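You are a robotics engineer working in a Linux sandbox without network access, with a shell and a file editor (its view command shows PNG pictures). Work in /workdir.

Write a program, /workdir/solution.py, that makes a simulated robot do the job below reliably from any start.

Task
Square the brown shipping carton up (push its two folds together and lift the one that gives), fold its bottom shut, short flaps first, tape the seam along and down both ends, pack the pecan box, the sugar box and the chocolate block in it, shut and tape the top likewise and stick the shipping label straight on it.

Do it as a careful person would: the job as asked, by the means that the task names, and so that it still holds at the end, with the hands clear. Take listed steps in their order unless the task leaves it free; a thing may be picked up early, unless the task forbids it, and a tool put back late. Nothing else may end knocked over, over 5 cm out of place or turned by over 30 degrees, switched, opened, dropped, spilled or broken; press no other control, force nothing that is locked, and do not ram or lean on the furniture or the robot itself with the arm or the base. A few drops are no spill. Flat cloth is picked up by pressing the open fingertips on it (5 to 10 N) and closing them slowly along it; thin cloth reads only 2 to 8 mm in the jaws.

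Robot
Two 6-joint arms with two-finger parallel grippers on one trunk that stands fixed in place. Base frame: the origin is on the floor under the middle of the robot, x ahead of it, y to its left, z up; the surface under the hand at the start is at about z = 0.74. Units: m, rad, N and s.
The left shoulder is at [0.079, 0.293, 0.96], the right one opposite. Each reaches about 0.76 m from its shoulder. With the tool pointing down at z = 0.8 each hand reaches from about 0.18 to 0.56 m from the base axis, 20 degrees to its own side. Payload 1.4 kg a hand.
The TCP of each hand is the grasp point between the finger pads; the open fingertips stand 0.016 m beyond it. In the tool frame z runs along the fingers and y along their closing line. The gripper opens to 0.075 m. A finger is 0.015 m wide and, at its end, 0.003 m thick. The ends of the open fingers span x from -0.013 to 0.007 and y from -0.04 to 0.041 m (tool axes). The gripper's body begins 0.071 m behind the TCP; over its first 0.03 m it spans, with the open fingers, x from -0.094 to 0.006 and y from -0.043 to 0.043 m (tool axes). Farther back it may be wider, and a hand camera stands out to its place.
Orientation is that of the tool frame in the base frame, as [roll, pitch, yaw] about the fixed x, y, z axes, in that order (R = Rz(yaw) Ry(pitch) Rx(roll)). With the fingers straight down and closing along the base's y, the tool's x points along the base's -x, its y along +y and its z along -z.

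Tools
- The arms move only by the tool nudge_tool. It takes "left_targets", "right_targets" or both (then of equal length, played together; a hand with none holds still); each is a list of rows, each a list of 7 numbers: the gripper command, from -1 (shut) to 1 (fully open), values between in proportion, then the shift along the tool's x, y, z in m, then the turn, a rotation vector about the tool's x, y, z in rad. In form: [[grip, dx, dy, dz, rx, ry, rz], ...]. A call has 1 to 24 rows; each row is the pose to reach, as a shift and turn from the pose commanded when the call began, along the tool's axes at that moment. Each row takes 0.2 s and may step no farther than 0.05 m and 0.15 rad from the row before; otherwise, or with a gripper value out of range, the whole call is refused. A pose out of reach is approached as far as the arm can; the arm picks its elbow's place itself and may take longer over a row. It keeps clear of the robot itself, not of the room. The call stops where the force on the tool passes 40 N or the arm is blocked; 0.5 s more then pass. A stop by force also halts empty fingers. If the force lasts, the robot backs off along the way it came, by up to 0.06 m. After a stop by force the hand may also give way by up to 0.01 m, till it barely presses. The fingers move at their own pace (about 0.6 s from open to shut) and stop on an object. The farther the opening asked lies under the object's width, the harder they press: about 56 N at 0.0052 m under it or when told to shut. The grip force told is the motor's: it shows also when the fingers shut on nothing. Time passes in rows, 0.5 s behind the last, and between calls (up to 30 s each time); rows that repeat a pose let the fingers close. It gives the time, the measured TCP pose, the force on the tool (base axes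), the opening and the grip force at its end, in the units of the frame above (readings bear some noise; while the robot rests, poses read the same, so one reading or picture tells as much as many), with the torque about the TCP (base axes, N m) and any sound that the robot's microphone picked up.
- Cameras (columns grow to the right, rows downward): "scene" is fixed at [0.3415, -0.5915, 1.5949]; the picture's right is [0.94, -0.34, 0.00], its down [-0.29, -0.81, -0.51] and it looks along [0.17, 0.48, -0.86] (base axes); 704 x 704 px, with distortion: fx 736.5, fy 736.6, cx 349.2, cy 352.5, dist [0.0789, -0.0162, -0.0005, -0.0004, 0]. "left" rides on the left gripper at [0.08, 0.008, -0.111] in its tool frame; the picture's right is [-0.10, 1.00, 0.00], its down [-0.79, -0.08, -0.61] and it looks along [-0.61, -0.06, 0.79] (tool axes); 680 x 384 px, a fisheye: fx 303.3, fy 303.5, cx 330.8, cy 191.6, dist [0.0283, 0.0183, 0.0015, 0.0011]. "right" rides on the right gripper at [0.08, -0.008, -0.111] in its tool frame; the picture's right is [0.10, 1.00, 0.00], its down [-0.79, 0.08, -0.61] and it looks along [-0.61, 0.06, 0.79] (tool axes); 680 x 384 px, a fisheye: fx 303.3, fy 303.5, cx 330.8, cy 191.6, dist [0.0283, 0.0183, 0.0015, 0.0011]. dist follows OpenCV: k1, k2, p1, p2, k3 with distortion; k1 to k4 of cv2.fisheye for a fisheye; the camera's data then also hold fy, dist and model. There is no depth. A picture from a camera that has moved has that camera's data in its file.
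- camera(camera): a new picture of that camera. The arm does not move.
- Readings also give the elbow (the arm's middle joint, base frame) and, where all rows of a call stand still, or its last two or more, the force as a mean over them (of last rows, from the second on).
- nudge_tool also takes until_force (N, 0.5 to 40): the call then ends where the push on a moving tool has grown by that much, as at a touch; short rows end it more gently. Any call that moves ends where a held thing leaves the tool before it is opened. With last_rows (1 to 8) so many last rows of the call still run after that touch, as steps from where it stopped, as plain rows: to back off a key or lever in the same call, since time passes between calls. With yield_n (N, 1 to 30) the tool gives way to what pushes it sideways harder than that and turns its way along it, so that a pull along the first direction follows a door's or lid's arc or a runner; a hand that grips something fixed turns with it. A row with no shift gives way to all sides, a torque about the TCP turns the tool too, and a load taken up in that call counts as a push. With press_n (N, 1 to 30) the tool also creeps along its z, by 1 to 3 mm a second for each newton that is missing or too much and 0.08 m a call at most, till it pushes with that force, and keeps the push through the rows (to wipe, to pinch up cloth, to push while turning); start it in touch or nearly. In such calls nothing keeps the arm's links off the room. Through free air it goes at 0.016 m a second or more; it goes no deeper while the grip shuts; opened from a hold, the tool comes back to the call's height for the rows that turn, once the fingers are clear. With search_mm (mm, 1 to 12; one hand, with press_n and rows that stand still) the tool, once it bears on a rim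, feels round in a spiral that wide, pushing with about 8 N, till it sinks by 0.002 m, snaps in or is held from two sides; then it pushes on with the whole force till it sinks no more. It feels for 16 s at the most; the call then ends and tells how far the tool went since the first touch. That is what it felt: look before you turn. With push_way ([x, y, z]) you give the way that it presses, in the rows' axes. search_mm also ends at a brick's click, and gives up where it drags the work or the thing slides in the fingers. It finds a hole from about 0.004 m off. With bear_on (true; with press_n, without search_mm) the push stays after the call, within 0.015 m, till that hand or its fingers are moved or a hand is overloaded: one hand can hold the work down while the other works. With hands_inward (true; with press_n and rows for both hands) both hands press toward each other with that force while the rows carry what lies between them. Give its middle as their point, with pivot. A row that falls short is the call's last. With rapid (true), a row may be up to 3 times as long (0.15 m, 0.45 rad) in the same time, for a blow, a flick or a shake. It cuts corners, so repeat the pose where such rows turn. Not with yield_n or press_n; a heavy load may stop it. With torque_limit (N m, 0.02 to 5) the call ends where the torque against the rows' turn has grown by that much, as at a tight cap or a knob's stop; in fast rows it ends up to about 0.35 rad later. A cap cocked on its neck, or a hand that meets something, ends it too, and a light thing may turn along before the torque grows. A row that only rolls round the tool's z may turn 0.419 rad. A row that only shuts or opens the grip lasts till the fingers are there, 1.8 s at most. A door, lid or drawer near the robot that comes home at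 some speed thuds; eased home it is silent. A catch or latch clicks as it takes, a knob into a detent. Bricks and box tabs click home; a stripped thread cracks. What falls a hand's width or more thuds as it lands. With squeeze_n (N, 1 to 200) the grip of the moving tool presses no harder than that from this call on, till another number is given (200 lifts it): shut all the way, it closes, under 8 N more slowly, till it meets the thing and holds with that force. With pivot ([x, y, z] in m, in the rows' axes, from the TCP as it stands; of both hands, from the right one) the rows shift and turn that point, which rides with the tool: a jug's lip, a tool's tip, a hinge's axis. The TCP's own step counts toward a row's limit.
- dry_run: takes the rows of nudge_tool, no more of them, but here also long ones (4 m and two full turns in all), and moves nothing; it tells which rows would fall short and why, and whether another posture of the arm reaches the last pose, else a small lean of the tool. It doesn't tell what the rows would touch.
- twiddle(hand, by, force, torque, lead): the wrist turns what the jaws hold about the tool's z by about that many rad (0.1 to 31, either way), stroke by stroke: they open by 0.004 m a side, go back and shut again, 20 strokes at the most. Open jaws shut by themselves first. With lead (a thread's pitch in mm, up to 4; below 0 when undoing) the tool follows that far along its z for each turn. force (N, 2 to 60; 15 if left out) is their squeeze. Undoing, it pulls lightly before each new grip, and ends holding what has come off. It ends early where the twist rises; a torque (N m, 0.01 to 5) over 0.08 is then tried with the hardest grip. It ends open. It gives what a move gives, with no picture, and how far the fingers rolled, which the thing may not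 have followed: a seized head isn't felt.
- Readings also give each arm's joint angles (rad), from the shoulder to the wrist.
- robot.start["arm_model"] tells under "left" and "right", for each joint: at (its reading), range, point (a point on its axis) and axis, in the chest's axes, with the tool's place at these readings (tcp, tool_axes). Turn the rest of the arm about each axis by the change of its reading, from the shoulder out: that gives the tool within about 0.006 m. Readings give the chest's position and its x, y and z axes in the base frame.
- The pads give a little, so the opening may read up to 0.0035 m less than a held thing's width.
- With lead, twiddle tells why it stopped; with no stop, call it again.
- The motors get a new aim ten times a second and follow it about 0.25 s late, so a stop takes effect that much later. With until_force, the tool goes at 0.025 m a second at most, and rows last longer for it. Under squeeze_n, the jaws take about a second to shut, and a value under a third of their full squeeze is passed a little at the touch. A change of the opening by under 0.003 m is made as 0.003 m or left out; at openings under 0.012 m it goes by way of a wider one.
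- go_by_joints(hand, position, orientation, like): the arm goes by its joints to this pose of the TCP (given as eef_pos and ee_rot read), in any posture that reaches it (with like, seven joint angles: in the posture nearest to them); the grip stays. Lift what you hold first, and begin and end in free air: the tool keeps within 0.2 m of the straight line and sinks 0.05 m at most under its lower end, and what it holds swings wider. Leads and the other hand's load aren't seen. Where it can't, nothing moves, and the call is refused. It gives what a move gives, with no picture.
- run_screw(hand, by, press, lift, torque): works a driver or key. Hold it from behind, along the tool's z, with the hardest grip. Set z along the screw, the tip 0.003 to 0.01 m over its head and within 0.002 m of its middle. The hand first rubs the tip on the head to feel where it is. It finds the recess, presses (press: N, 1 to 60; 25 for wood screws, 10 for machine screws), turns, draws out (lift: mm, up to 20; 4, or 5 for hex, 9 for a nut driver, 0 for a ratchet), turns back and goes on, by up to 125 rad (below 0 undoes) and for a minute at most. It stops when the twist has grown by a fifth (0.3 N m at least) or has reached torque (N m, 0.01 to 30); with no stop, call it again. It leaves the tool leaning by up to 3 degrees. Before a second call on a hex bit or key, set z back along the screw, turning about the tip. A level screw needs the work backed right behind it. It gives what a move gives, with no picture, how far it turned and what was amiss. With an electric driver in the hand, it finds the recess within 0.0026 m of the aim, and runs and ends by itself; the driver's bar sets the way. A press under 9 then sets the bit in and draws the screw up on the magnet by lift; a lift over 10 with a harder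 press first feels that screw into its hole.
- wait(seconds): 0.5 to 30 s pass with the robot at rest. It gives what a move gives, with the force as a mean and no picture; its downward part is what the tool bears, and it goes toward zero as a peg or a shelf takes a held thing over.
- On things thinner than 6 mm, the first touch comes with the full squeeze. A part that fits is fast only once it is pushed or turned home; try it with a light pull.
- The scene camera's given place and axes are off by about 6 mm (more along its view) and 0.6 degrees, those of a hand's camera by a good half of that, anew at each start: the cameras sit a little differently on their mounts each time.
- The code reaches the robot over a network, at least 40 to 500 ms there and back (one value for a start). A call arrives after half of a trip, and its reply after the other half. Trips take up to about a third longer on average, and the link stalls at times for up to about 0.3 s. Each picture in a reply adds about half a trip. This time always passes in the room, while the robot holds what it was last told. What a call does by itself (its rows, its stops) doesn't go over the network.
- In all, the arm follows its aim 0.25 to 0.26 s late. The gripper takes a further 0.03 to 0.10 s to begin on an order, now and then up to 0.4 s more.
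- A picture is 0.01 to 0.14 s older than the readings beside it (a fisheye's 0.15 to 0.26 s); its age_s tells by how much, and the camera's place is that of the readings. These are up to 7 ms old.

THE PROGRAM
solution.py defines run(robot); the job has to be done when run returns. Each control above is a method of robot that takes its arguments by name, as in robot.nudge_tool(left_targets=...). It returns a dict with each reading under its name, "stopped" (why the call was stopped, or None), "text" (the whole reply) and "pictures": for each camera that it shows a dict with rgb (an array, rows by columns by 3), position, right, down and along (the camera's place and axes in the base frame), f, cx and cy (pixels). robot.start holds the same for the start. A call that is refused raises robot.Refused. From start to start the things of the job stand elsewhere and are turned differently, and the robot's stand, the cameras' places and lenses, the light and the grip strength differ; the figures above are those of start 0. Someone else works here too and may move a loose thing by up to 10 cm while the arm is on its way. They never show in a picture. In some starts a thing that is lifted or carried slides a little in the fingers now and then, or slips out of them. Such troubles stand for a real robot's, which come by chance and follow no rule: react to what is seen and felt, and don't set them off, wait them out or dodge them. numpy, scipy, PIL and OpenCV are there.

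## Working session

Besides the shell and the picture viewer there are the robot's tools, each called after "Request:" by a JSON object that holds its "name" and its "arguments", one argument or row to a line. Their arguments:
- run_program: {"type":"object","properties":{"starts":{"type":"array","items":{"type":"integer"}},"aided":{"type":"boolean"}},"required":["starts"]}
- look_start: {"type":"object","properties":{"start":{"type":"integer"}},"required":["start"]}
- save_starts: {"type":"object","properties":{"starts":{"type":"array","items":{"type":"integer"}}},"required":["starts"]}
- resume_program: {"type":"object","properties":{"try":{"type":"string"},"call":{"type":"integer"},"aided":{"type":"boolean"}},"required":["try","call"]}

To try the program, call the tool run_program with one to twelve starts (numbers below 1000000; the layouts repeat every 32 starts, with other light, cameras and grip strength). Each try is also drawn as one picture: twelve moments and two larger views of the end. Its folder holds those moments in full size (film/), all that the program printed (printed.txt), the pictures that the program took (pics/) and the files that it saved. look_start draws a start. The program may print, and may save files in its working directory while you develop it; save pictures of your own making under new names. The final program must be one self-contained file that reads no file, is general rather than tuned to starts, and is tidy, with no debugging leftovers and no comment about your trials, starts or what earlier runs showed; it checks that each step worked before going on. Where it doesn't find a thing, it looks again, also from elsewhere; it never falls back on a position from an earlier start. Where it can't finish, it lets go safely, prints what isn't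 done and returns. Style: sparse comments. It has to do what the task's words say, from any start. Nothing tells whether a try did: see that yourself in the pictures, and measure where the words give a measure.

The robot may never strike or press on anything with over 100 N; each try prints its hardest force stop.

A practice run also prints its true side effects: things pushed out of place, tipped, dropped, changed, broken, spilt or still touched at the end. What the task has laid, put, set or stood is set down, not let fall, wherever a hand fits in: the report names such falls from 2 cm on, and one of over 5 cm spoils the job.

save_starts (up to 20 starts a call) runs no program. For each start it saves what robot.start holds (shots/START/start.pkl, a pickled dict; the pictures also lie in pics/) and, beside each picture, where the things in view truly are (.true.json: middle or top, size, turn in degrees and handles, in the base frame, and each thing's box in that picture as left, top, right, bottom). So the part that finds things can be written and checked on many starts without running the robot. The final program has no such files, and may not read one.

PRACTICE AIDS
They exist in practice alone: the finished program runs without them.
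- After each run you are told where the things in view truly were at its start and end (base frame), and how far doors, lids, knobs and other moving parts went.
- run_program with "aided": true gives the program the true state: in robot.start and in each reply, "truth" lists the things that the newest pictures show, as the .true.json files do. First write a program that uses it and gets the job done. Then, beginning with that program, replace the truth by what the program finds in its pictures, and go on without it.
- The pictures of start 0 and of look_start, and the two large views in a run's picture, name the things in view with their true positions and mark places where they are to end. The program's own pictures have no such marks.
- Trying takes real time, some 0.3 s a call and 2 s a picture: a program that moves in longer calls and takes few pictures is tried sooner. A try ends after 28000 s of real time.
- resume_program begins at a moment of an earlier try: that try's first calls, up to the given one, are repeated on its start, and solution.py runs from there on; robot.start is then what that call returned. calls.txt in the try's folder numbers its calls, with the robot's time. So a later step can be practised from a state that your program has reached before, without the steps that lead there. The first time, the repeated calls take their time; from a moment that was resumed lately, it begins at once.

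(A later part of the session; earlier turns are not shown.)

```bash
cd /workdir; ls runs | tail -15; for s in 0 1 2; do echo == $s; grep -v '^$' runs/086_start$s/printed.txt | cut -c1-220 | head -70; done
```

```text
084_start5
085_start0
085_start10
085_start2
085_start5
086_start0
086_start1
086_start10
086_start11
086_start12
086_start13
086_start2
086_start3
086_start8
086_start9
== 0
CK 0 call 0 time 0 real 0
#39 saw flat ca (545 -127 23) e(7 -10 -1) 0.91 0.0
#39 saw leaflet (737 -120 8) e 0.65 15.4
#39 saw label (600 230 33) e(7 -11 0) 0.90 3.8
#39 saw tape gu (549 -422 0) e 0.87 12.3
#39 saw pecan b (485 206 -82) e(9 -9 0) 0.95 5.3
#39 saw chocola (370 218 -30) e(9 -8 -1) 0.84 3.1
#39 saw sugar b (345 -378 76) e(5 -8 0) 0.82 2.3
CK 1 call 39 time 52 real 125
#44 saw flat ca (546 -129 23) e(8 -12 -1) 0.91 2.9
#44 flat [ 0.546 -0.129 23.368] -> [ 0.42 -0.08 10.  ]
#51 saw flat ca (545 -127 24) e(7 -10 -1) 0.81 2.0
#59 saw flat ca (522 -68 12) e(95 7 0) 0.20 2.7
#59 saw flat ca (435 -86 11) e(8 -11 -1) 0.93 3.2
#59 flat [ 0.435 -0.086 11.414] -> [ 0.435 -0.086 11.414]
solution.py:2041: RuntimeWarning: invalid value encountered in arccos
  tilt = deg(np.arccos(np.abs(K[2]).max()))
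#64 saw k (435 -82 12) sk-87 [ 0  0 -1  0] 0.84 2.8 | c(428 -74 747) y12 th2 
#66 push 0 (7,) spare -1 l(388 120 738) F[  1  -4 -10] r(464 -251 739) F[-1  5 -3]
#67 push 11 (15, 8) spare -4 l(388 118 739) F[  3 -11 -10] r(464 -247 763) F[-3 12  0]
#68 push 11 (23, 8) spare -9 l(389 116 740) F[  4 -19 -10] r(463 -245 764) F[-5 19 -1]
#69 push 18 (27, 22) spare -9 l(389 115 741) F[  5 -23 -10] r(461 -241 785) F[-6 24 -2]
#70 push 33 (25, 12) spare -11 l(389 116 740) F[  5 -20 -10] r(464 -218 826) F[-6 21 -5]
#71 push 38 (18,) spare -13 l(390 116 740) F[  4 -16  -7] r(464 -206 846) F[-3 13 -9]
#72 push 46 (15,) spare -113 l(419 46 778) F[ 0 -3  4] r(448 -176 856) F[-1  5 -5]
a fingertip has slid off its fold
#72 handling:1002 square:1209 push_folds:1177
#84 saw k (437 -28 16) sk-7 [0 0 0 0] 0.19 3.2 | c(420 -44 790) y8 th34 
#84 saw k (429 -58 8) sk-32 [1 0 1 0] 0.46 3.8 | c(420 -44 790) y8 th34 
#84 saw k (428 -54 8) sk-54 [ 0 -1  0  0] 0.93 3.2 | c(420 -44 790) y8 th34 
#84 saw k (428 -54 8) sk-54 [ 0 -1  0  0] 0.94 3.6 | c(420 -44 790) y8 th34 
square the carton up: the carton is not square
#84 work:1967 square:1218
#96 saw k (429 -52 8) sk-54 [1 0 0 0] 0.90 1.5 | c(420 -44 790) y8 th34 
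#98 push 35 (7,) spare -1 l(393 142 739) F[ 1 -5 -9] r(445 -204 830) F[ 0  4 -3]
#99 push 38 (18,) spare -67 l(391 111 747) F[ 2 -9 -1] r(436 -160 847) F[-1  8 -7]
a fingertip has slid off its fold
#99 handling:1002 square:1209 push_folds:1177
#111 saw k (416 -34 6) sk6 [ 0  0 -3  0] 0.37 3.6 | c(407 -24 790) y5 th34 
#111 saw k (418 -66 5) sk-17 [1 0 1 0] 0.40 3.8 | c(407 -24 790) y5 th34 
#111 saw k (415 -35 5) sk-53 [ 0 -1  1  1] 0.98 3.0 | c(407 -24 790) y5 th34 
#111 saw k (415 -34 5) sk-54 [ 0 -1  0  1] 0.97 3.0 | c(407 -24 790) y5 th34 
square the carton up: the carton is not square
#111 work:1967 square:1218
#123 saw k (415 -32 6) sk-54 [0 0 1 1] 0.89 1.5 | c(407 -24 790) y5 th34 
#125 push 36 (7,) spare 0 l(390 157 739) F[ 0 -4 -6] r(427 -191 834) F[ 0  5 -4]
#126 push 38 (18,) spare -8 l(390 154 739) F[  3 -15  -7] r(426 -179 846) F[  0  15 -11]
#127 push 46 (15,) spare -23 l(391 132 747) F[  3 -13   2] r(447 -161 879) F[  1  11 -13]
#128 push 55 (13,) spare -54 l(409 95 764) F[  3 -10  -2] r(455 -150 899) F[  0   6 -11]
#129 push 65 (11.5,) spare -88 l(420 39 780) F[ 1 -6  0] r(452 -157 902) F[-1  1 -8]
a fingertip has slid off its fold
#129 handling:1002 square:1209 push_folds:1177
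#141 saw k (438 -75 7) sk5 [0 1 1 1] 0.39 3.8 | c(431 -69 801) y6 th45 
#141 saw k (443 -115 7) sk-22 [1 1 0 1] 0.56 3.7 | c(431 -69 801) y6 th45 
#141 saw k (438 -79 7) sk-43 [0 0 0 1] 0.96 3.6 | c(431 -69 801) y6 th45 
#141 saw k (435 -53 7) sk-57 [ 1 -1  0  1] 0.44 3.4 | c(431 -69 801) y6 th45 
square the carton up: the carton is not square
#141 work:1967 square:1218
#153 saw k (439 -78 7) sk-42 [0 0 2 1] 0.90 1.7 | c(431 -69 801) y6 th45 
#155 push 46 (7,) spare -14 l(423 84 757) F[ 1 -4  0] r(455 -236 852) F[ 0  6 -3]
#156 push 55 (13,) spare -54 l(438 53 771) F[ 1 -9 -1] r(455 -210 875) F[ 0  8 -8]
#157 push 65 (11.5,) spare -93 l(437 -7 785) F[ 1 -4  0] r(442 -218 872) F[ 0  4 -3]
a fingertip has slid off its fold
#157 handling:1002 square:1209 push_folds:1177
#169 saw k (431 -139 3) sk-13 [-1  1  0  1] 0.39 3.6 | c(424 -110 801) y2 th45 
#169 saw k (432 -152 3) sk-25 [-1  1 -1  1] 0.45 3.4 | c(424 -110 801) y2 th45 
#169 saw k (431 -120 3) sk-43 [0 0 0 1] 0.99 3.4 | c(424 -110 801) y2 th45 
#169 saw k (430 -80 4) sk-67 [-1  0 -9  1] 0.49 3.8 | c(424 -110 801) y2 th45 
square the carton up: the carton is not square
#169 work:1967 square:1218
== 1
CK 0 call 0 time 0 real 0
#39 saw flat ca (464 -82 0) e(-11 -2 0) 0.92 0.0
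#39 saw leaflet (725 -101 0) e 0.66 17.6
#39 saw label (558 211 0) e(-10 1 0) 0.96 4.1
#39 saw tape gu (531 -415 10) e 0.83 12.5
#39 saw pecan b (445 211 93) e(-8 1 0) 0.82 5.6
#39 saw chocola (341 231 -1) e(-7 1 -1) 0.88 2.8
#39 saw sugar b (353 -351 -92) e(-12 -1 0) 0.86 2.6
CK 1 call 39 time 60 real 113
#44 saw flat ca (464 -82 0) e(-11 -2 0) 0.91 3.1
#44 flat [ 0.464 -0.082 -0.441] -> [ 0.38 -0.06 10.  ]
#51 saw flat ca (461 -81 0) e(-14 -1 0) 0.86 2.3
#59 saw flat ca (459 -50 11) e(60 8 1) 0.21 3.1
#59 saw flat ca (389 -60 9) e(-10 -2 0) 0.89 2.6
#59 flat [ 0.389 -0.06   9.333] -> [ 0.389 -0.06   9.333]
solution.py:2041: RuntimeWarning: invalid value encountered in arccos
  tilt = deg(np.arccos(np.abs(K[2]).max()))
#64 saw k (389 -58 9) sk-87 [ 0  2 -1 -1] 0.91 2.7 | c(398 -58 747) y9 th2 
#66 push 0 (7,) spare 0 l(348 149 738) F[  1  -4 -10] r(408 -225 737) F[ 0  4 -2]
#67 push 11 (15, 8) spare -4 l(349 147 739) F[  2 -12 -10] r(410 -221 763) F[-2 11  0]
#68 push 11 (23, 8) spare -8 l(349 145 740) F[  4 -19 -11] r(411 -218 765) F[-4 19 -1]
#69 push 18 (27, 22) spare -9 l(349 144 740) F[  4 -23 -10] r(410 -213 787) F[-4 23 -4]
#70 push 33 (25, 12) spare 2 l(349 145 740) F[  4 -21 -11] r(419 -206 819) F[-5 21 -4]
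#71 push 38 (18,) spare 10 l(350 145 741) F[  4 -17  -8] r(416 -207 832) F[-3 16 -4]
stopped in row 4 (left hand): the arm was blocked (hand on something outside); the commanded pose is now the measured one
#72 handling:1002 square:1209 push_folds:1173 both:1126 move:2034 move:763
#84 saw k (398 -126 8) sk-1 [0 1 0 0] 0.41 4.3 | c(398 -46 747) y8 th2 
#84 saw k (399 -126 8) sk-1 [0 1 0 0] 0.41 4.2 | c(398 -46 747) y8 th2 
#84 saw k (396 -106 8) sk-53 [1 2 0 1] 0.35 3.6 | c(398 -46 747) y8 th2 
#84 saw k (388 -49 8) sk-86 [-2  1  1 -1] 0.98 4.3 | c(398 -46 747) y8 th2 
square the carton up: the carton is not square
#84 work:1967 square:1218
#96 saw flat ca (388 -45 8) e(-10 2 -1) 0.94 3.3
#96 flat [ 0.388 -0.045  7.966] -> [ 0.4  -0.06 10.  ]
#101 saw flat ca (385 -47 8) e(-13 0 0) 0.89 2.2
#109 saw flat ca (403 -62 12) e(-11 2 -1) 0.94 3.6
#109 flat [ 0.403 -0.062 11.861] -> [ 0.403 -0.062 11.861]
#114 saw k (405 -64 12) sk-88 [ 0  1 -2 -1] 0.92 2.8 | c(414 -64 747) y12 th2 
#116 push 0 (7,) spare -25 l(354 141 738) F[  1  -3 -10] r(437 -203 745) F[-1  1 -3]
a fingertip has slid off its fold
#116 handling:1002 square:1204 push_folds:1177
#128 saw k (418 -124 14) sk0 [0 2 0 0] 0.29 3.3 | c(410 -50 747) y14 th2 
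#128 saw k (426 -155 14) sk-22 [0 2 0 0] 0.29 2.9 | c(410 -50 747) y14 th2 
#128 saw k (414 -110 14) sk-51 [0 2 0 0] 0.23 2.9 | c(410 -50 747) y14 th2 
#128 saw k (399 -52 14) sk-86 [-1  1  1 -1] 1.00 3.2 | c(410 -50 747) y14 th2 
square the carton up: the carton is not square
#128 work:1967 square:1218
#140 saw flat ca (399 -49 14) e(-11 1 -1) 0.93 2.9
#140 flat [ 0.399 -0.049 13.753] -> [ 0.4  -0.06 10.  ]
#145 saw flat ca (397 -50 14) e(-13 0 -1) 0.89 2.2
#153 saw flat ca (403 -55 6) e(-10 0 -1) 0.92 3.2
#153 flat [ 0.403 -0.055  5.657] -> [ 0.38 -0.06 10.  ]
#158 saw flat ca (400 -54 6) e(-13 0 0) 0.85 2.3
#166 saw flat ca (377 -57 12) e(-9 0 -1) 0.93 2.8
#166 flat [ 0.377 -0.057 12.087] -> [ 0.4  -0.06 10.  ]
#171 saw flat ca (374 -57 12) e(-13 0 0) 0.89 2.3
#179 saw flat ca (402 -57 9) e(-10 2 -1) 0.93 3.7
#179 flat [ 0.402 -0.057  9.493] -> [ 0.38 -0.06 10.  ]
#184 saw flat ca (399 -59 10) e(-13 1 -1) 0.86 2.5
#192 saw flat ca (377 -61 11) e(-9 0 -1) 0.92 2.8
#197 saw k (377 -60 11) sk-87 [ 0  1 -2 -1] 0.97 2.8 | c(386 -60 747) y12 th2 
#199 push 0 (7,) spare -4 l(331 141 739) F[ 1 -2 -9] r(415 -224 743) F[-1  4 -4]
#200 push 11 (15, 8) spare -113 l(334 110 751) F[ 0  1 -1] r(379 -150 776) F[ 0 -4  3]
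a fingertip has slid off its fold
#200 handling:1002 square:1206 prise:1182 push_folds:1177
#212 saw k (393 -144 13) sk0 [0 2 0 0] 0.31 3.0 | c(386 -68 747) y13 th2 
#212 saw k (385 -107 13) sk-20 [ 0  0 -1  0] 0.15 2.9 | c(386 -68 747) y13 th2 
#212 saw k (390 -129 13) sk-50 [0 1 0 0] 0.27 3.0 | c(386 -68 747) y13 th2 
#212 saw k (376 -71 13) sk-86 [-1  0  1 -1] 0.99 3.6 | c(386 -68 747) y13 th2 
square the carton up: the carton is not square
== 2
CK 0 call 0 time 0 real 0
#39 saw flat ca (355 63 -34) e 0.91 0.0
#39 saw leaflet (613 71 8) e 0.67 17.7
#39 saw label (468 348 4) e(-10 1 1) 0.90 3.1
#39 saw tape gu (553 -266 12) e(-2 5 0) 0.89 15.9
#39 saw pecan b (369 393 72) e(-10 -3 1) 0.89 2.8
#39 saw chocola (264 350 81) e(-9 -1 0) 0.81 1.6
#39 saw sugar b (306 -250 70) e(-6 0 1) 0.79 2.9
CK 1 call 39 time 56 real 120
#44 saw flat ca (353 63 -34) e(-10 0 1) 0.99 3.7
#44 flat [  0.353   0.063 -34.288] -> [ 0.38  0.02 10.  ]
#51 saw flat ca (353 62 -35) e(-9 -1 0) 0.92 2.6
#59 saw flat ca (343 68 -47) e(-29 47 -59) 0.06 4.0
#59 saw flat ca (364 22 12) e(-8 1 0) 0.95 3.4
#59 flat [ 0.364  0.022 12.23 ] -> [ 0.364  0.022 12.23 ]
solution.py:2041: RuntimeWarning: invalid value encountered in arccos
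  tilt = deg(np.arccos(np.abs(K[2]).max()))
#64 saw k (367 20 12) sk-88 [ 0  0 -1  1] 0.83 3.4 | c(373 22 747) y12 th2 
row 7 (row 7: the arm would meet the robot's body; short by 0.004 m and 0.017 rad)
#65 handling:1002 square:1203 both:1126 move:2034 move:763
#77 saw k (377 -37 13) sk9 [0 2 0 0] 0.28 3.4 | c(373 22 747) y12 th2 
#77 saw k (368 3 12) sk-19 [ 0  1 -1  0] 0.21 3.6 | c(373 22 747) y12 th2 
#77 saw k (363 26 12) sk-61 [-1  0  2  1] 0.54 3.9 | c(373 22 747) y12 th2 
#77 saw k (364 21 12) sk-86 [ 1 -2 -1  2] 0.85 5.0 | c(373 22 747) y12 th2 
square the carton up: the carton is not square
#77 work:1967 square:1218
#89 saw flat ca (364 22 12) e(-8 1 0) 0.95 3.3
#89 flat [ 0.364  0.022 12.215] -> [ 0.38  0.02 10.  ]
#95 saw flat ca (366 22 12) e(-7 1 0) 0.90 2.1
#103 saw flat ca (371 19 9) e(-8 -1 0) 0.95 3.7
#103 flat [0.371 0.019 9.377] -> [0.371 0.019 9.377]
#108 saw k (374 19 9) sk-88 [ 0  0 -1  1] 0.83 3.6 | c(379 21 747) y9 th2 
#110 push 0 (7,) spare 0 l(332 226 739) F[ 0 -3 -9] r(393 -149 740) F[ 0  5 -3]
#111 push 11 (15, 8) spare -3 l(332 224 740) F[  2 -11  -9] r(391 -145 757) F[-2 12  3]
#112 push 11 (23, 8) spare -8 l(332 222 740) F[  2 -18  -8] r(391 -143 758) F[-3 19  3]
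#113 push 18 (27, 22) spare -7 l(333 221 741) F[  3 -22  -9] r(388 -141 777) F[-4 23  0]
#114 push 33 (25, 12) spare 3 l(333 222 740) F[  3 -20  -9] r(392 -135 810) F[-4 22 -1]
#115 push 38 (18,) spare 11 l(333 222 741) F[  3 -16  -6] r(391 -135 821) F[-3 17  0]
#116 push 46 (15,) spare 21 l(335 221 742) F[  4 -18   1] r(385 -136 836) F[-2 14  0]
#117 push 55 (13,) spare 34 l(339 205 742) F[  2 -17   2] r(385 -149 851) F[-2 14  1]
#118 push 65 (11.5,) spare 51 l(343 196 741) F[ 10 -25 -20] r(389 -154 863) F[-2 10  3]
stopped in row 2 (left hand): the force on the tool passed its limit at 48 N (the readings are from after the stop); the commanded pose is now the measured one
#119 handling:1002 square:1209 push_folds:1173 both:1126 move:2034 move:763
#131 saw k (374 -18 7) sk-10 [0 0 0 0] 0.33 4.3 | c(378 13 747) y6 th2 
#131 saw k (371 3 7) sk-31 [0 1 0 0] 0.31 4.1 | c(378 13 747) y6 th2 
#131 saw k (381 -60 7) sk-50 [ 0 -1  0  0] 0.32 4.2 | c(378 13 747) y6 th2 
#131 saw k (371 12 7) sk-87 [ 1  0 -1  1] 0.89 5.6 | c(378 13 747) y6 th2 
square the carton up: the carton is not square
#131 work:1967 square:1218
#143 saw flat ca (370 12 7) e(-8 0 0) 0.95 3.7
#143 flat [0.37  0.012 7.039] -> [0.37  0.012 7.039]
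#148 saw k (372 12 7) sk-88 [0 0 0 2] 0.86 3.5 | c(378 13 747) y6 th2 
#150 push 0 (7,) spare -4 l(353 201 744) F[-3  5 -5] r(397 -172 740) F[-1  8 -4]
#151 push 11 (15, 8) spare -8 l(353 199 745) F[-3 -3 -4] r(397 -168 759) F[-3 14  4]
#152 push 11 (23, 8) spare -12 l(354 198 746) F[ -2 -10  -4] r(399 -165 761) F[-4 22  2]
#153 push 18 (27, 22) spare -12 l(354 197 747) F[ -2 -14  -5] r(398 -162 775) F[-5 25  3]
#154 push 33 (25, 12) spare -1 l(354 200 746) F[ -2 -13  -6] r(405 -153 815) F[-5 25 -2]
#155 push 38 (18,) spare 6 l(355 201 747) F[ -1 -10  -4] r(406 -152 832) F[-4 19 -3]
#156 push 46 (15,) spare -106 l(388 142 788) F[-4  1  0] r(371 -96 843) F[-1  5  2]
a fingertip has slid off its fold
#156 handling:1002 square:1209 push_folds:1177
#168 saw k (370 29 -1) sk1 [0 1 0 2] 0.36 3.5 | c(379 99 747) y-2 th2 
#168 saw k (371 78 -2) sk-37 [0 1 0 0] 0.21 3.4 | c(379 99 747) y-2 th2 
#168 saw k (370 102 -3) sk-79 [ 0  1  2 -1] 0.51 3.5 | c(379 99 747) y-2 th2 
#168 saw k (370 99 -2) sk-87 [ 0 -1  1  0] 0.95 4.2 | c(379 99 747) y-2 th2 
square the carton up: the carton is not square
#168 work:1967 square:1218
#180 saw flat ca (370 101 -2) e(-10 3 0) 0.92 3.4
#180 flat [ 0.37   0.101 -2.065] -> [ 0.38  0.02 10.  ]
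#185 saw flat ca (370 98 -2) e(-9 0 0) 0.89 2.2
```

```bash
cd /workdir; wc -l src/*.py; sed -n 1,330p src/f_fold.py
```

```text
  217 src/a_kin.py
  276 src/b_see.py
  136 src/c_things.py
  214 src/d_body.py
  168 src/e_look.py
  354 src/f_fold.py
  330 src/g_tape.py
  135 src/h_pack.py
  108 src/i_label.py
   42 src/x_job.py
 1980 total
# ---------------------------------------------------------------- folding

FLAT_PLACE, TUCK_PLACE, SEAM_PLACE, ROLL_PLACE = vec(0.42, 0.02, 0), vec(0.41, -0.04, 10), vec(0.45, 0, 68), vec(0.47, 0, 76)
RING = np.array([vec(0.14 * cos(a), 0.14 * sin(a), z) for a in range(0, 360, 10) for z in (TABLE + 0.01, FEEDER_TOP)])
PAD, ASTRIDE = vec(0.007, 0, 0.016), 0.045
PRISING = ((11, 23, 8), (18, 27, 22), (33, 25, 12)), ((11, 26, 18), (11, 27, 10), (22, 30, 26), (33, 27, 16))
SQUEEZE = (38, 18), (46, 15), (55, 13), (65, 11.5), (75, 10), (85, 9), (95, 8.5)


def between(a, b, n):
    return np.linspace(a, b, n)


def near(place, reach, step, turns=(0,)):
    """Places round this one."""
    ticks = np.arange(-reach, reach + 1e-6, step)
    return [place + shift for shift in itertools.product(ticks, ticks, turns)]


def shifted(place, left):
    return place + Rz(place[2]) @ Y * left


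def fingertip(h, place, point, tilt, force=(0, 0, 0), pitch=20):
    """Shut fingers at a point given about the flat carton's middle."""
    G = Rz(place[2])
    return touch(h, vec(*place[:2], TABLE) + G @ point, G @ Rx(-SIDE[h] * tilt) @ Ry(-pitch) @ DOWN, G @ force)


def pressing(h, start, place, down, ahead=np.zeros(3), up=0.0):
    """A fingertip on this hand's half of the flat carton, at a spot that was well clear of the trunk at the start."""
    out = np.clip(0.32 - start[0] + SIDE[h] * 0.11 * sin(start[2]), 0.01, 0.08)
    return fingertip(h, place, vec(out, SIDE[h] * 0.11, 0.011 + up), 10, Rz(-place[2]) @ ahead - down * Z)


def folds(angle):
    """Where the left fold is to be, and with it the right one, once the walls have opened by this angle."""
    left = vec(0, 0.19 - WIDTH * (1 - cos(min(angle, 90))) * ramp(angle, 33, 70), CARD)
    return left, left + vec(0, -LENGTH - WIDTH * cos(angle), WIDTH * sin(angle))


def squeeze(h, place, angle, force=0.0, tilt=None, off=0.0, up=0.0):
    """A hand on its fold. At first the left one is a stop that stands on the table, and the right one lifts."""
    (A, C), late = folds(angle), ramp(angle, 33, 46)
    push, landed = force * unit(A - C), up == 0
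    if h == 'left':
        return fingertip(h, place, A + vec(0, 0.008 - 0.004 * late, up - 0.0035 + 0.006 * late), np.interp(angle, [33, 55, 105], [25, 15, 57]),
                         vec(0, min(0, 3 * (1 - late) - push[1]), -10 * landed * (1 - late) - 0.7 * push[2] * late), 16 + 4 * late)
    return fingertip(h, place, C + vec(0, -0.004 * ramp(angle, 20, 90) - off, up - np.interp(angle, [0, 11], [0.0035, 0.008])),
                     tilt or np.interp(angle, [33, 90], [9, -15]), push - 3 * landed * (angle < 5) * Z, 12 + 8 * late)


def overbend(place, angle, force):
    slant = np.interp(angle, [105, 135], [22, 5])
    return fingertip('right', place, folds(angle)[1] - vec(0, 0.006, 0.006), -20, force * vec(0, sin(slant), -cos(slant)))


def pinch(k, name, angle, along, lean, roll):
    """The jaws across a flap; lean turns the fingers in the flap's plane."""
    hinge, d, n = k.flap(name, angle)
    side = k.v if name in SIDE else k.u
    z = side * sin(lean) - d * cos(lean)
    return hinge + 0.057 * d + along * side, frame(z, cross(roll * n, z))


def poke(k, h, angle, force=0.0, off=0.0):
    """Shut fingers on this hand's short flap."""
    hinge, d, n = k.flap(h, angle)
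    R = k.R @ Ry(-15) @ Rx(-SIDE[h] * np.interp(angle, [30, 100], [35, 22])) @ DOWN
    return touch(h, hinge + 0.055 * d + (0.004 + off) * n - 0.02 * k.v, R, -force * n)


def tuck(k, h, angle, force=0.0, off=0.0):
    """Likewise, but turned to reach down into the carton."""
    hinge, d, n = k.flap(h, angle)
    s, Q, lean = SIDE[h], k.R @ Ry(-8), np.interp(angle, [50, 135], [38, 25])
    z = Q @ vec(0, -s * sin(lean), -cos(lean))
    return touch(h, hinge + 0.043 * d + (0.002 + off) * n + 0.01 * k.v, frame(z, cross(s * Q @ X, z)), -force * n, PAD)


def shove(k, h, angle, r, force=0.0, off=0.0, side=0.0, u=0.065, tilt=None):
    """Shut fingers on this hand's long flap, r from its hinge, with the seam running toward the robot."""
    s = SIDE[h]
    hinge, d, n = k.flap('far' if h == 'left' else 'near', angle)
    R = k.R @ Rz(-90) @ Rx(-s * (tilt or np.interp(angle, [30, 90], [45, 30]))) @ Ry(-20) @ DOWN
    return touch(h, hinge + r * d + (0.004 + off) * n + u * k.u, R, -force * n - s * side * k.v)


def astride(k, force=0.0, off=0.0, up=0.0):
    """The left fingers on both sides of their long flap: one backs it, the other holds the near short flap down."""
    point = k.at(WIDTH / 2 + CARD + off, 0.075 + 1.6 * max(0, up - 0.015), up - 0.008)
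    return touch('left', point, k.R @ Rz(-90) @ Rx(-5) @ Ry(-53) @ DOWN, -force * k.v - 2 * (up == 0) * Z, TIP + ASTRIDE / 2 * Y)


def span(k, v, u, force, z=0.002):
    """The left hand's fingertips on the shut flaps; its jaws open across the seam."""
    return touch('left', k.at(v, u, z), k.R @ Rz(-90) @ Ry(-35) @ DOWN, -force * Z, PAD)


def clasp(h, place, angle, clear=0.0, force=0.0, off=0.0):
    """Level fingers on a long wall: the left tip is a pivot, and the open right jaws roll the carton about it."""
    k = carton(place, Rx(angle), SHUT, OPEN)
    slant, lean = (14, 31) if h == 'left' else (angle + 48, np.interp(angle, [0, 30, 90], [11, 7, 4]))
    n, T = SIDE[h] * k.v, Rz(place[2] - 90) @ Ry(slant)
    z = T[:, 0] * sin(lean) - n * cos(lean)
    point = k.c + clear * Z + (WIDTH / 2 + CARD + 0.002 + off) * n + 0.035 * k.u + 0.01 * k.R[:, 2]
    return touch(h, point, frame(z, cross(-T[:, 2], z)), 0.5 * (clear > 0) * Z - force * n)


class Folder(Looker):
    """Handles the carton."""

    def both(self, pose, *steps, **options):
        """Moves both hands through pose(hand, *step)."""
        self.move({h: [pose(h, *step) for step in steps] for h in SIDE}, **options)

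    def gap(self, P, place, *but):
        """How far points about a place stay from the things on the table."""
        return distance(self.boxes('table', *but), P @ Rz(place[2]).T + vec(*place[:2], 0)).min()

    def carton_spot(self, place):
        """The place nearest to this one with room for the carton to turn."""
        return choose(near(place, 0.06, 0.01), lambda p: norm((p - place) * (1.5, 1, 0)) / 8,
                      lambda p: self.gap(RING, p, 'carton', 'flat carton'), 0.015)

    def flat_spot(self, now):
        """Where to square the carton: near the usual place, with room for it and for both hands."""
        P = lattice(KINDS['flat carton'].solid, 0.02)

        def worth(place):
            gaps = [self.gap(P, p, 'flat carton') for p in between(place, now, 5)]
            if gaps[0] < 0 and place is not now:
                return -1
            steps = (0, 0, None, 0.028, 0.001), (0, 0, None, 0.028, 0.06), (18, 29, 22), (33, 27, 12), (60, 12), (95, 9)
            hands = min(self.ease(h, [pressing(h, now, place, 8), *(squeeze(h, shifted(place, 0.012), *step) for step in steps)],
                                  ('table', 'flat carton'), 0) for h in SIDE)
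            return min(hands, 0.007 + gaps[0], 0.012 + min(gaps))

        return choose([now, *near(FLAT_PLACE, 0.1, 0.02, (0, -10, 10, -20, 20))],
                      lambda p: 0.04 * norm((p - FLAT_PLACE) * (1.5, 1, 0.004)) - 0.001 * (p is now), worth, 0.012)

    def drag_flat(self):
        """Slides the flat carton under two fingertips to where it can be squared."""
        place = self.find('flat carton', SIDE)
        for _ in range(4):
            goal = self.flat_spot(place)
            self.say('flat', place, '->', goal)  # DEV
            if norm((goal - place) * (1, 1, 0.002)) < 0.012:
                break
            for h in SIDE:
                self.travel(h, pressing(h, place, place, 0, up=0.05), 0)
            if self.still_there('flat carton', 'scene', *SIDE):
                way = {h: pressing(h, place, goal, 0)[0] - pressing(h, place, place, 0)[0] for h in SIDE}
                self.both(pressing, (place, place, 0), (place, place, 8))
                self.move({h: [pressing(h, place, p, 8, 3 * unit(way[h])) for p in between(place, goal, 5)] for h in SIDE}, step=0.012)
                self.move({h: [self.pose(h), back(self.pose(h), 0.05)] for h in SIDE})
            place = self.find('flat carton', SIDE)
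        return place

    def push_folds(self, place, angle, *how):
        """Pushes both folds; gives how much farther apart the fingertips are than the folds at this angle."""
        self.both(squeeze, (place, angle, *how))
        spare = norm(self.tip('left') - self.tip('right')) - norm(np.subtract(*folds(angle)))
        self.peek('push %d %s spare %d' % (angle, how, spare * 1e3))  # DEV
        if spare < (-0.06 if angle > 35 else -0.02):
            raise Trouble('a fingertip has slid off its fold')
        return spare

    def prise(self, place):
        """Pushes and lifts, rocking the right fingers, till the walls part."""
        shut = self.push_folds(place, 11, 15, 8)
        for steps in (*PRISING, PRISING[1]):
            if [self.push_folds(place, *step) for step in steps][-1] < shut + 0.008:
                return
        self.both(squeeze, (place, 11, 12), (place, 0, 3))
        raise Trouble('the folds do not give')

    def square(self):
        angle = 90 + self.carton.skew if self.carton else 0
        if angle < 15:
            if self.carton:
                self.note('flat carton', self.carton.place)
                del self.world['carton']
            self.carton, angle = None, 0
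            place = self.drag_flat()
            del self.world['flat carton']
            self.expect(carton(place, LYING, OPEN, OPEN)._replace(skew=-88.0).put(place))
        place = shifted(self.carton.place, 0.012 + LENGTH / 2 + WIDTH / 2 * cos(angle) - folds(angle)[0][1])
        outcomes = [self.carton._replace(skew=skew).put(shifted(place, aside)) for skew, aside in ((0, -0.07), (-25, -0.06), (-50, -0.03), (-80, 0))]
        with self.handling(*outcomes, skew=12):
            self.approach(*((h, squeeze(h, place, angle, 0, None, 0.028, 0.06), 0) for h in SIDE))
            self.both(squeeze, (place, angle, 0, None, 0.028, 0.001), (place, angle, 0, None, 0.028))
            self.push_folds(place, angle, 7)
            if angle < 33:
                self.prise(place)
            for step in SQUEEZE:
                if step[0] > angle:
                    self.push_folds(place, *step)
            self.go('right', overbend(place, 105, 10))
            self.withdraw('left', 0.1)
            self.go('right', *(overbend(place, a, 10) for a in (115, 125, 137)))
            self.wait(15)
            self.peek('over')  # DEV
            self.go('right', *(overbend(place, a, force) for a, force in ((110, 5), (90, 0), (75, -1), (60, -2))))
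            self.withdraw('right')
        if abs(self.carton.skew) > 14:
            raise Trouble('the carton is not square')

    def lug(self, h, poses):
        """Pinches a flap at the first pose, and takes the carton through the others."""
        self.approach((h, back(poses[0], 0.055), 0.05))
        self.go(h, poses[0])
        self.jaws(h, 0, squeeze_n=200)
        if not 0.001 < self.width(h) < 0.008:
            raise Trouble('no flap came between the fingers')
        self.go(h, *poses[1:])
        self.peek('lugged')  # DEV
        self.withdraw(h, 0.06, 0.05)

    def best_grasp(self, options):
        """Of (handicap, hand, poses) the hand and the poses that suit the arm best."""
        ranked = sorted(options, key=lambda o: o[0] - min(0.35, margin(o[1], [back(o[2][0], 0.055), *o[2], back(o[2][-1], 0.03)])))
        for _, h, poses in ranked[:12]:
            if self.ease(h, [back(poses[0], 0.055), *poses], ('carton', 'table'), 0.03) > 0.004:
                return h, poses
        return ranked[0][1:]

    def swivel(self, place):
        """Drags the standing carton by a long flap to a place, unless it is there."""
        for _ in range(4):
            k = self.carton
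            if norm((k.place - place) * (1, 1, 0.003)) < 0.025:
                return
            way = [k.put(p) for p in between(k.place, place, 5)]
            with self.handling(way[-1], k):
                self.lug(*self.best_grasp(
                    (0.005 * abs(flex) + abs(along) + 0.001 * abs(lean), h, [pinch(s, name, flex, along, lean, roll) for s in way])
                    for h, name, along, lean, flex, roll in itertools.product(
                        SIDE, ('near', 'far'), (-0.05, 0, 0.05), (-40, -20, 0, 20, 40), (0, -12), (1, -1))))

    def stand_up(self):
        """Lifts the lying carton by its uppermost bottom flap, and sets it down on its top flaps."""
        k = self.carton._replace(skew=0.0)
        goal = self.carton_spot(TUCK_PLACE)

        def way(s, lean, swing, dip, flex):
            places = [k.place + (goal - k.place) * vec(t, t, 0) + ramp(t, 0.3, 1) * (s * swing - k.place[2]) * Z for t in between(0, 1, 8)]
            steps = [(k.put(p, Ry(84 * t - 84), 0.018), -7) for p, t in zip(places, between(0, 1, 8))]
            steps += [(k.put(places[-1], STANDING, -0.002), 0), (k.put(goal, STANDING), flex)]
            first = pinch(k, 'far', 0, 0, -s * lean, s)[0], pinch(k, 'far', -dip, 0, -s * lean, s)[1]
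            return [first, *(pinch(c, 'far', angle, 0, -s * lean, s) for c, angle in steps)]

        options = [(0.002 * abs(lean - 35) + 0.002 * abs(s * swing - goal[2]) + 0.004 * (dip + flex), h, way(s, lean, swing, dip, flex))
                   for (h, s), lean, swing, dip, flex in itertools.product(SIDE.items(), (30, 40, 50), (10, 20, 30), (15, 25), (0, 8))]
        with self.handling(k.put(goal, STANDING), k, skew=6):
            self.lug(*self.best_grasp(options))
        if self.carton.R[2, 2] < 0.5:
            raise Trouble('the carton still lies on its side')

    def poke_flaps(self):
        k = self.carton
        with self.handling(k._replace(upper=(50, 50, 0, 0), skew=0.0), k, flaps=(15, 15, 3, 3)):
            self.approach(*((h, poke(k, h, 0, off=0.03), 0) for h in SIDE))
            self.both(partial(poke, k), (5, 1), (10, 2), (20, 3), (35, 4), (65, 4), (95, 4), step=0.012)
            self.wait(3)
            self.peek('poked')  # DEV
            self.both(partial(poke, k), (70,), (45, 0, 0.01), (20, 0, 0.04))

    def tuck_flaps(self):
        k, angles = self.carton, dict.fromkeys(SIDE, 138)
        with self.handling(k._replace(upper=TUCKED), k, flaps=(10, 10, 3, 3)):
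            self.approach(*((h, tuck(k, h, 45, off=0.035), 0) for h in SIDE))
            self.both(partial(tuck, k), (50,), (90, 4), (115, 5), (138, 6), step=0.012)
            for _ in range(3):
                for h in SIDE:
                    hinge, d, n = k.flap(h, 150)
                    tip = self.tip(h, PAD) - hinge
                    angles[h] = min(165, angles[h] + 0.8 * deg(np.arctan2(tip @ n - 0.002, tip @ d)))
                self.move({h: [tuck(k, h, angles[h], 6)] for h in SIDE}, step=0.008)
            self.wait(15)
            self.peek('tucked %d %d' % tuple(angles.values()))  # DEV
            self.both(partial(tuck, k), (110,), (80,), (50, 0, 0.03))

    def fold_short(self):
        """Folds both short flaps in, so far that they stay level once they have sprung back."""
        self.swivel(self.carton_spot(TUCK_PLACE))
        if min(self.carton.upper[:2]) < 35:
            self.poke_flaps()
        if min(self.carton.upper[:2]) > 20:
            self.tuck_flaps()
        if min(self.carton.upper[:2]) < 65:
            raise Trouble('a short flap has not stayed down')

    def fold_long(self):
        """Folds the long flaps down one by one, each against the other hand, and lets them spring half open."""
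        k, angles = self.carton, vec(0, 10, 22, 35, 50, 70, 90)
        levers = np.interp(angles, [35, 70], [0.052, 0.06])
        forces = np.minimum(0.024 * angles, 0.5) / levers + 4 * (angles == 90)
        across = forces * cos(angles)

        def fold(h, counter):
            self.move({h: [shove(k, h, *step) for step in zip(angles, levers, forces)], OTHER[h]: counter}, step=0.01)
            self.peek('down')  # DEV
            if max((self.tip(h) - k.at(SIDE[h] * 0.03, 0, 0)) @ way for way in (SIDE[h] * k.v, Z)) > 0.02:
                raise Trouble('a long flap does not go down')

        with self.handling(*(k._replace(upper=upper) for upper in (AJAR, (90, 90, 55, 0), TUCKED)), flaps=(1, 1, 10, 10)):
            self.approach(('left', astride(k, off=0.02, up=0.05), ASTRIDE))
            self.go('left', astride(k, off=0.02, up=0.025), astride(k, off=0.01))
            self.travel('right', shove(k, 'right', 0, 0.052, off=0.03), 0)
            fold('right', [astride(k, force) for force in across])
            self.go('left', astride(k, off=0.02), astride(k, off=0.02, up=0.05))
            self.expect(k._replace(upper=(90, 90, 90, 0)))
            self.travel('left', shove(k, 'left', 0, 0.052, off=0.03), 0)
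            fold('left', [shove(k, 'right', 90, 0.06, 10 + 0.8 * force, side=0.7 * force) for force in across])
            self.wait(12)
            self.both(partial(shove, k), (70, 0.06), (45, 0.06, 0, 0.015))
        if min(self.carton.upper[2:]) < 40:
            raise Trouble('a long flap is not folded')

    def roll_on_end(self):
        """Lifts the carton between both hands, and rolls it forward by a quarter turn."""
        k, force = self.carton, 7
        goal = self.carton_spot(ROLL_PLACE)
        with self.handling(carton(goal - vec(0.02, 0, 0), ON_END, OPEN, SHUT), k.put(goal)):
            self.approach(*((h, clasp(h, k.place, 0, off=0.03), opening) for h, opening in (('left', 0), ('right', 0.068))))
            self.both(clasp, (k.place, 0), (k.place, 0, 0, force), (goal, 0, 0.008, force), step=0.01, turn=0.06)
            self.both(clasp, *((goal, angle, 0.012, force) for angle in between(7.5, 90, 12)), step=0.012, turn=0.07)
            self.peek('rolled')  # DEV
            self.both(clasp, (goal, 90, -0.004, force), (goal, 90, -0.002), (goal, 90, 0, 0, 0.03), step=0.008)
```

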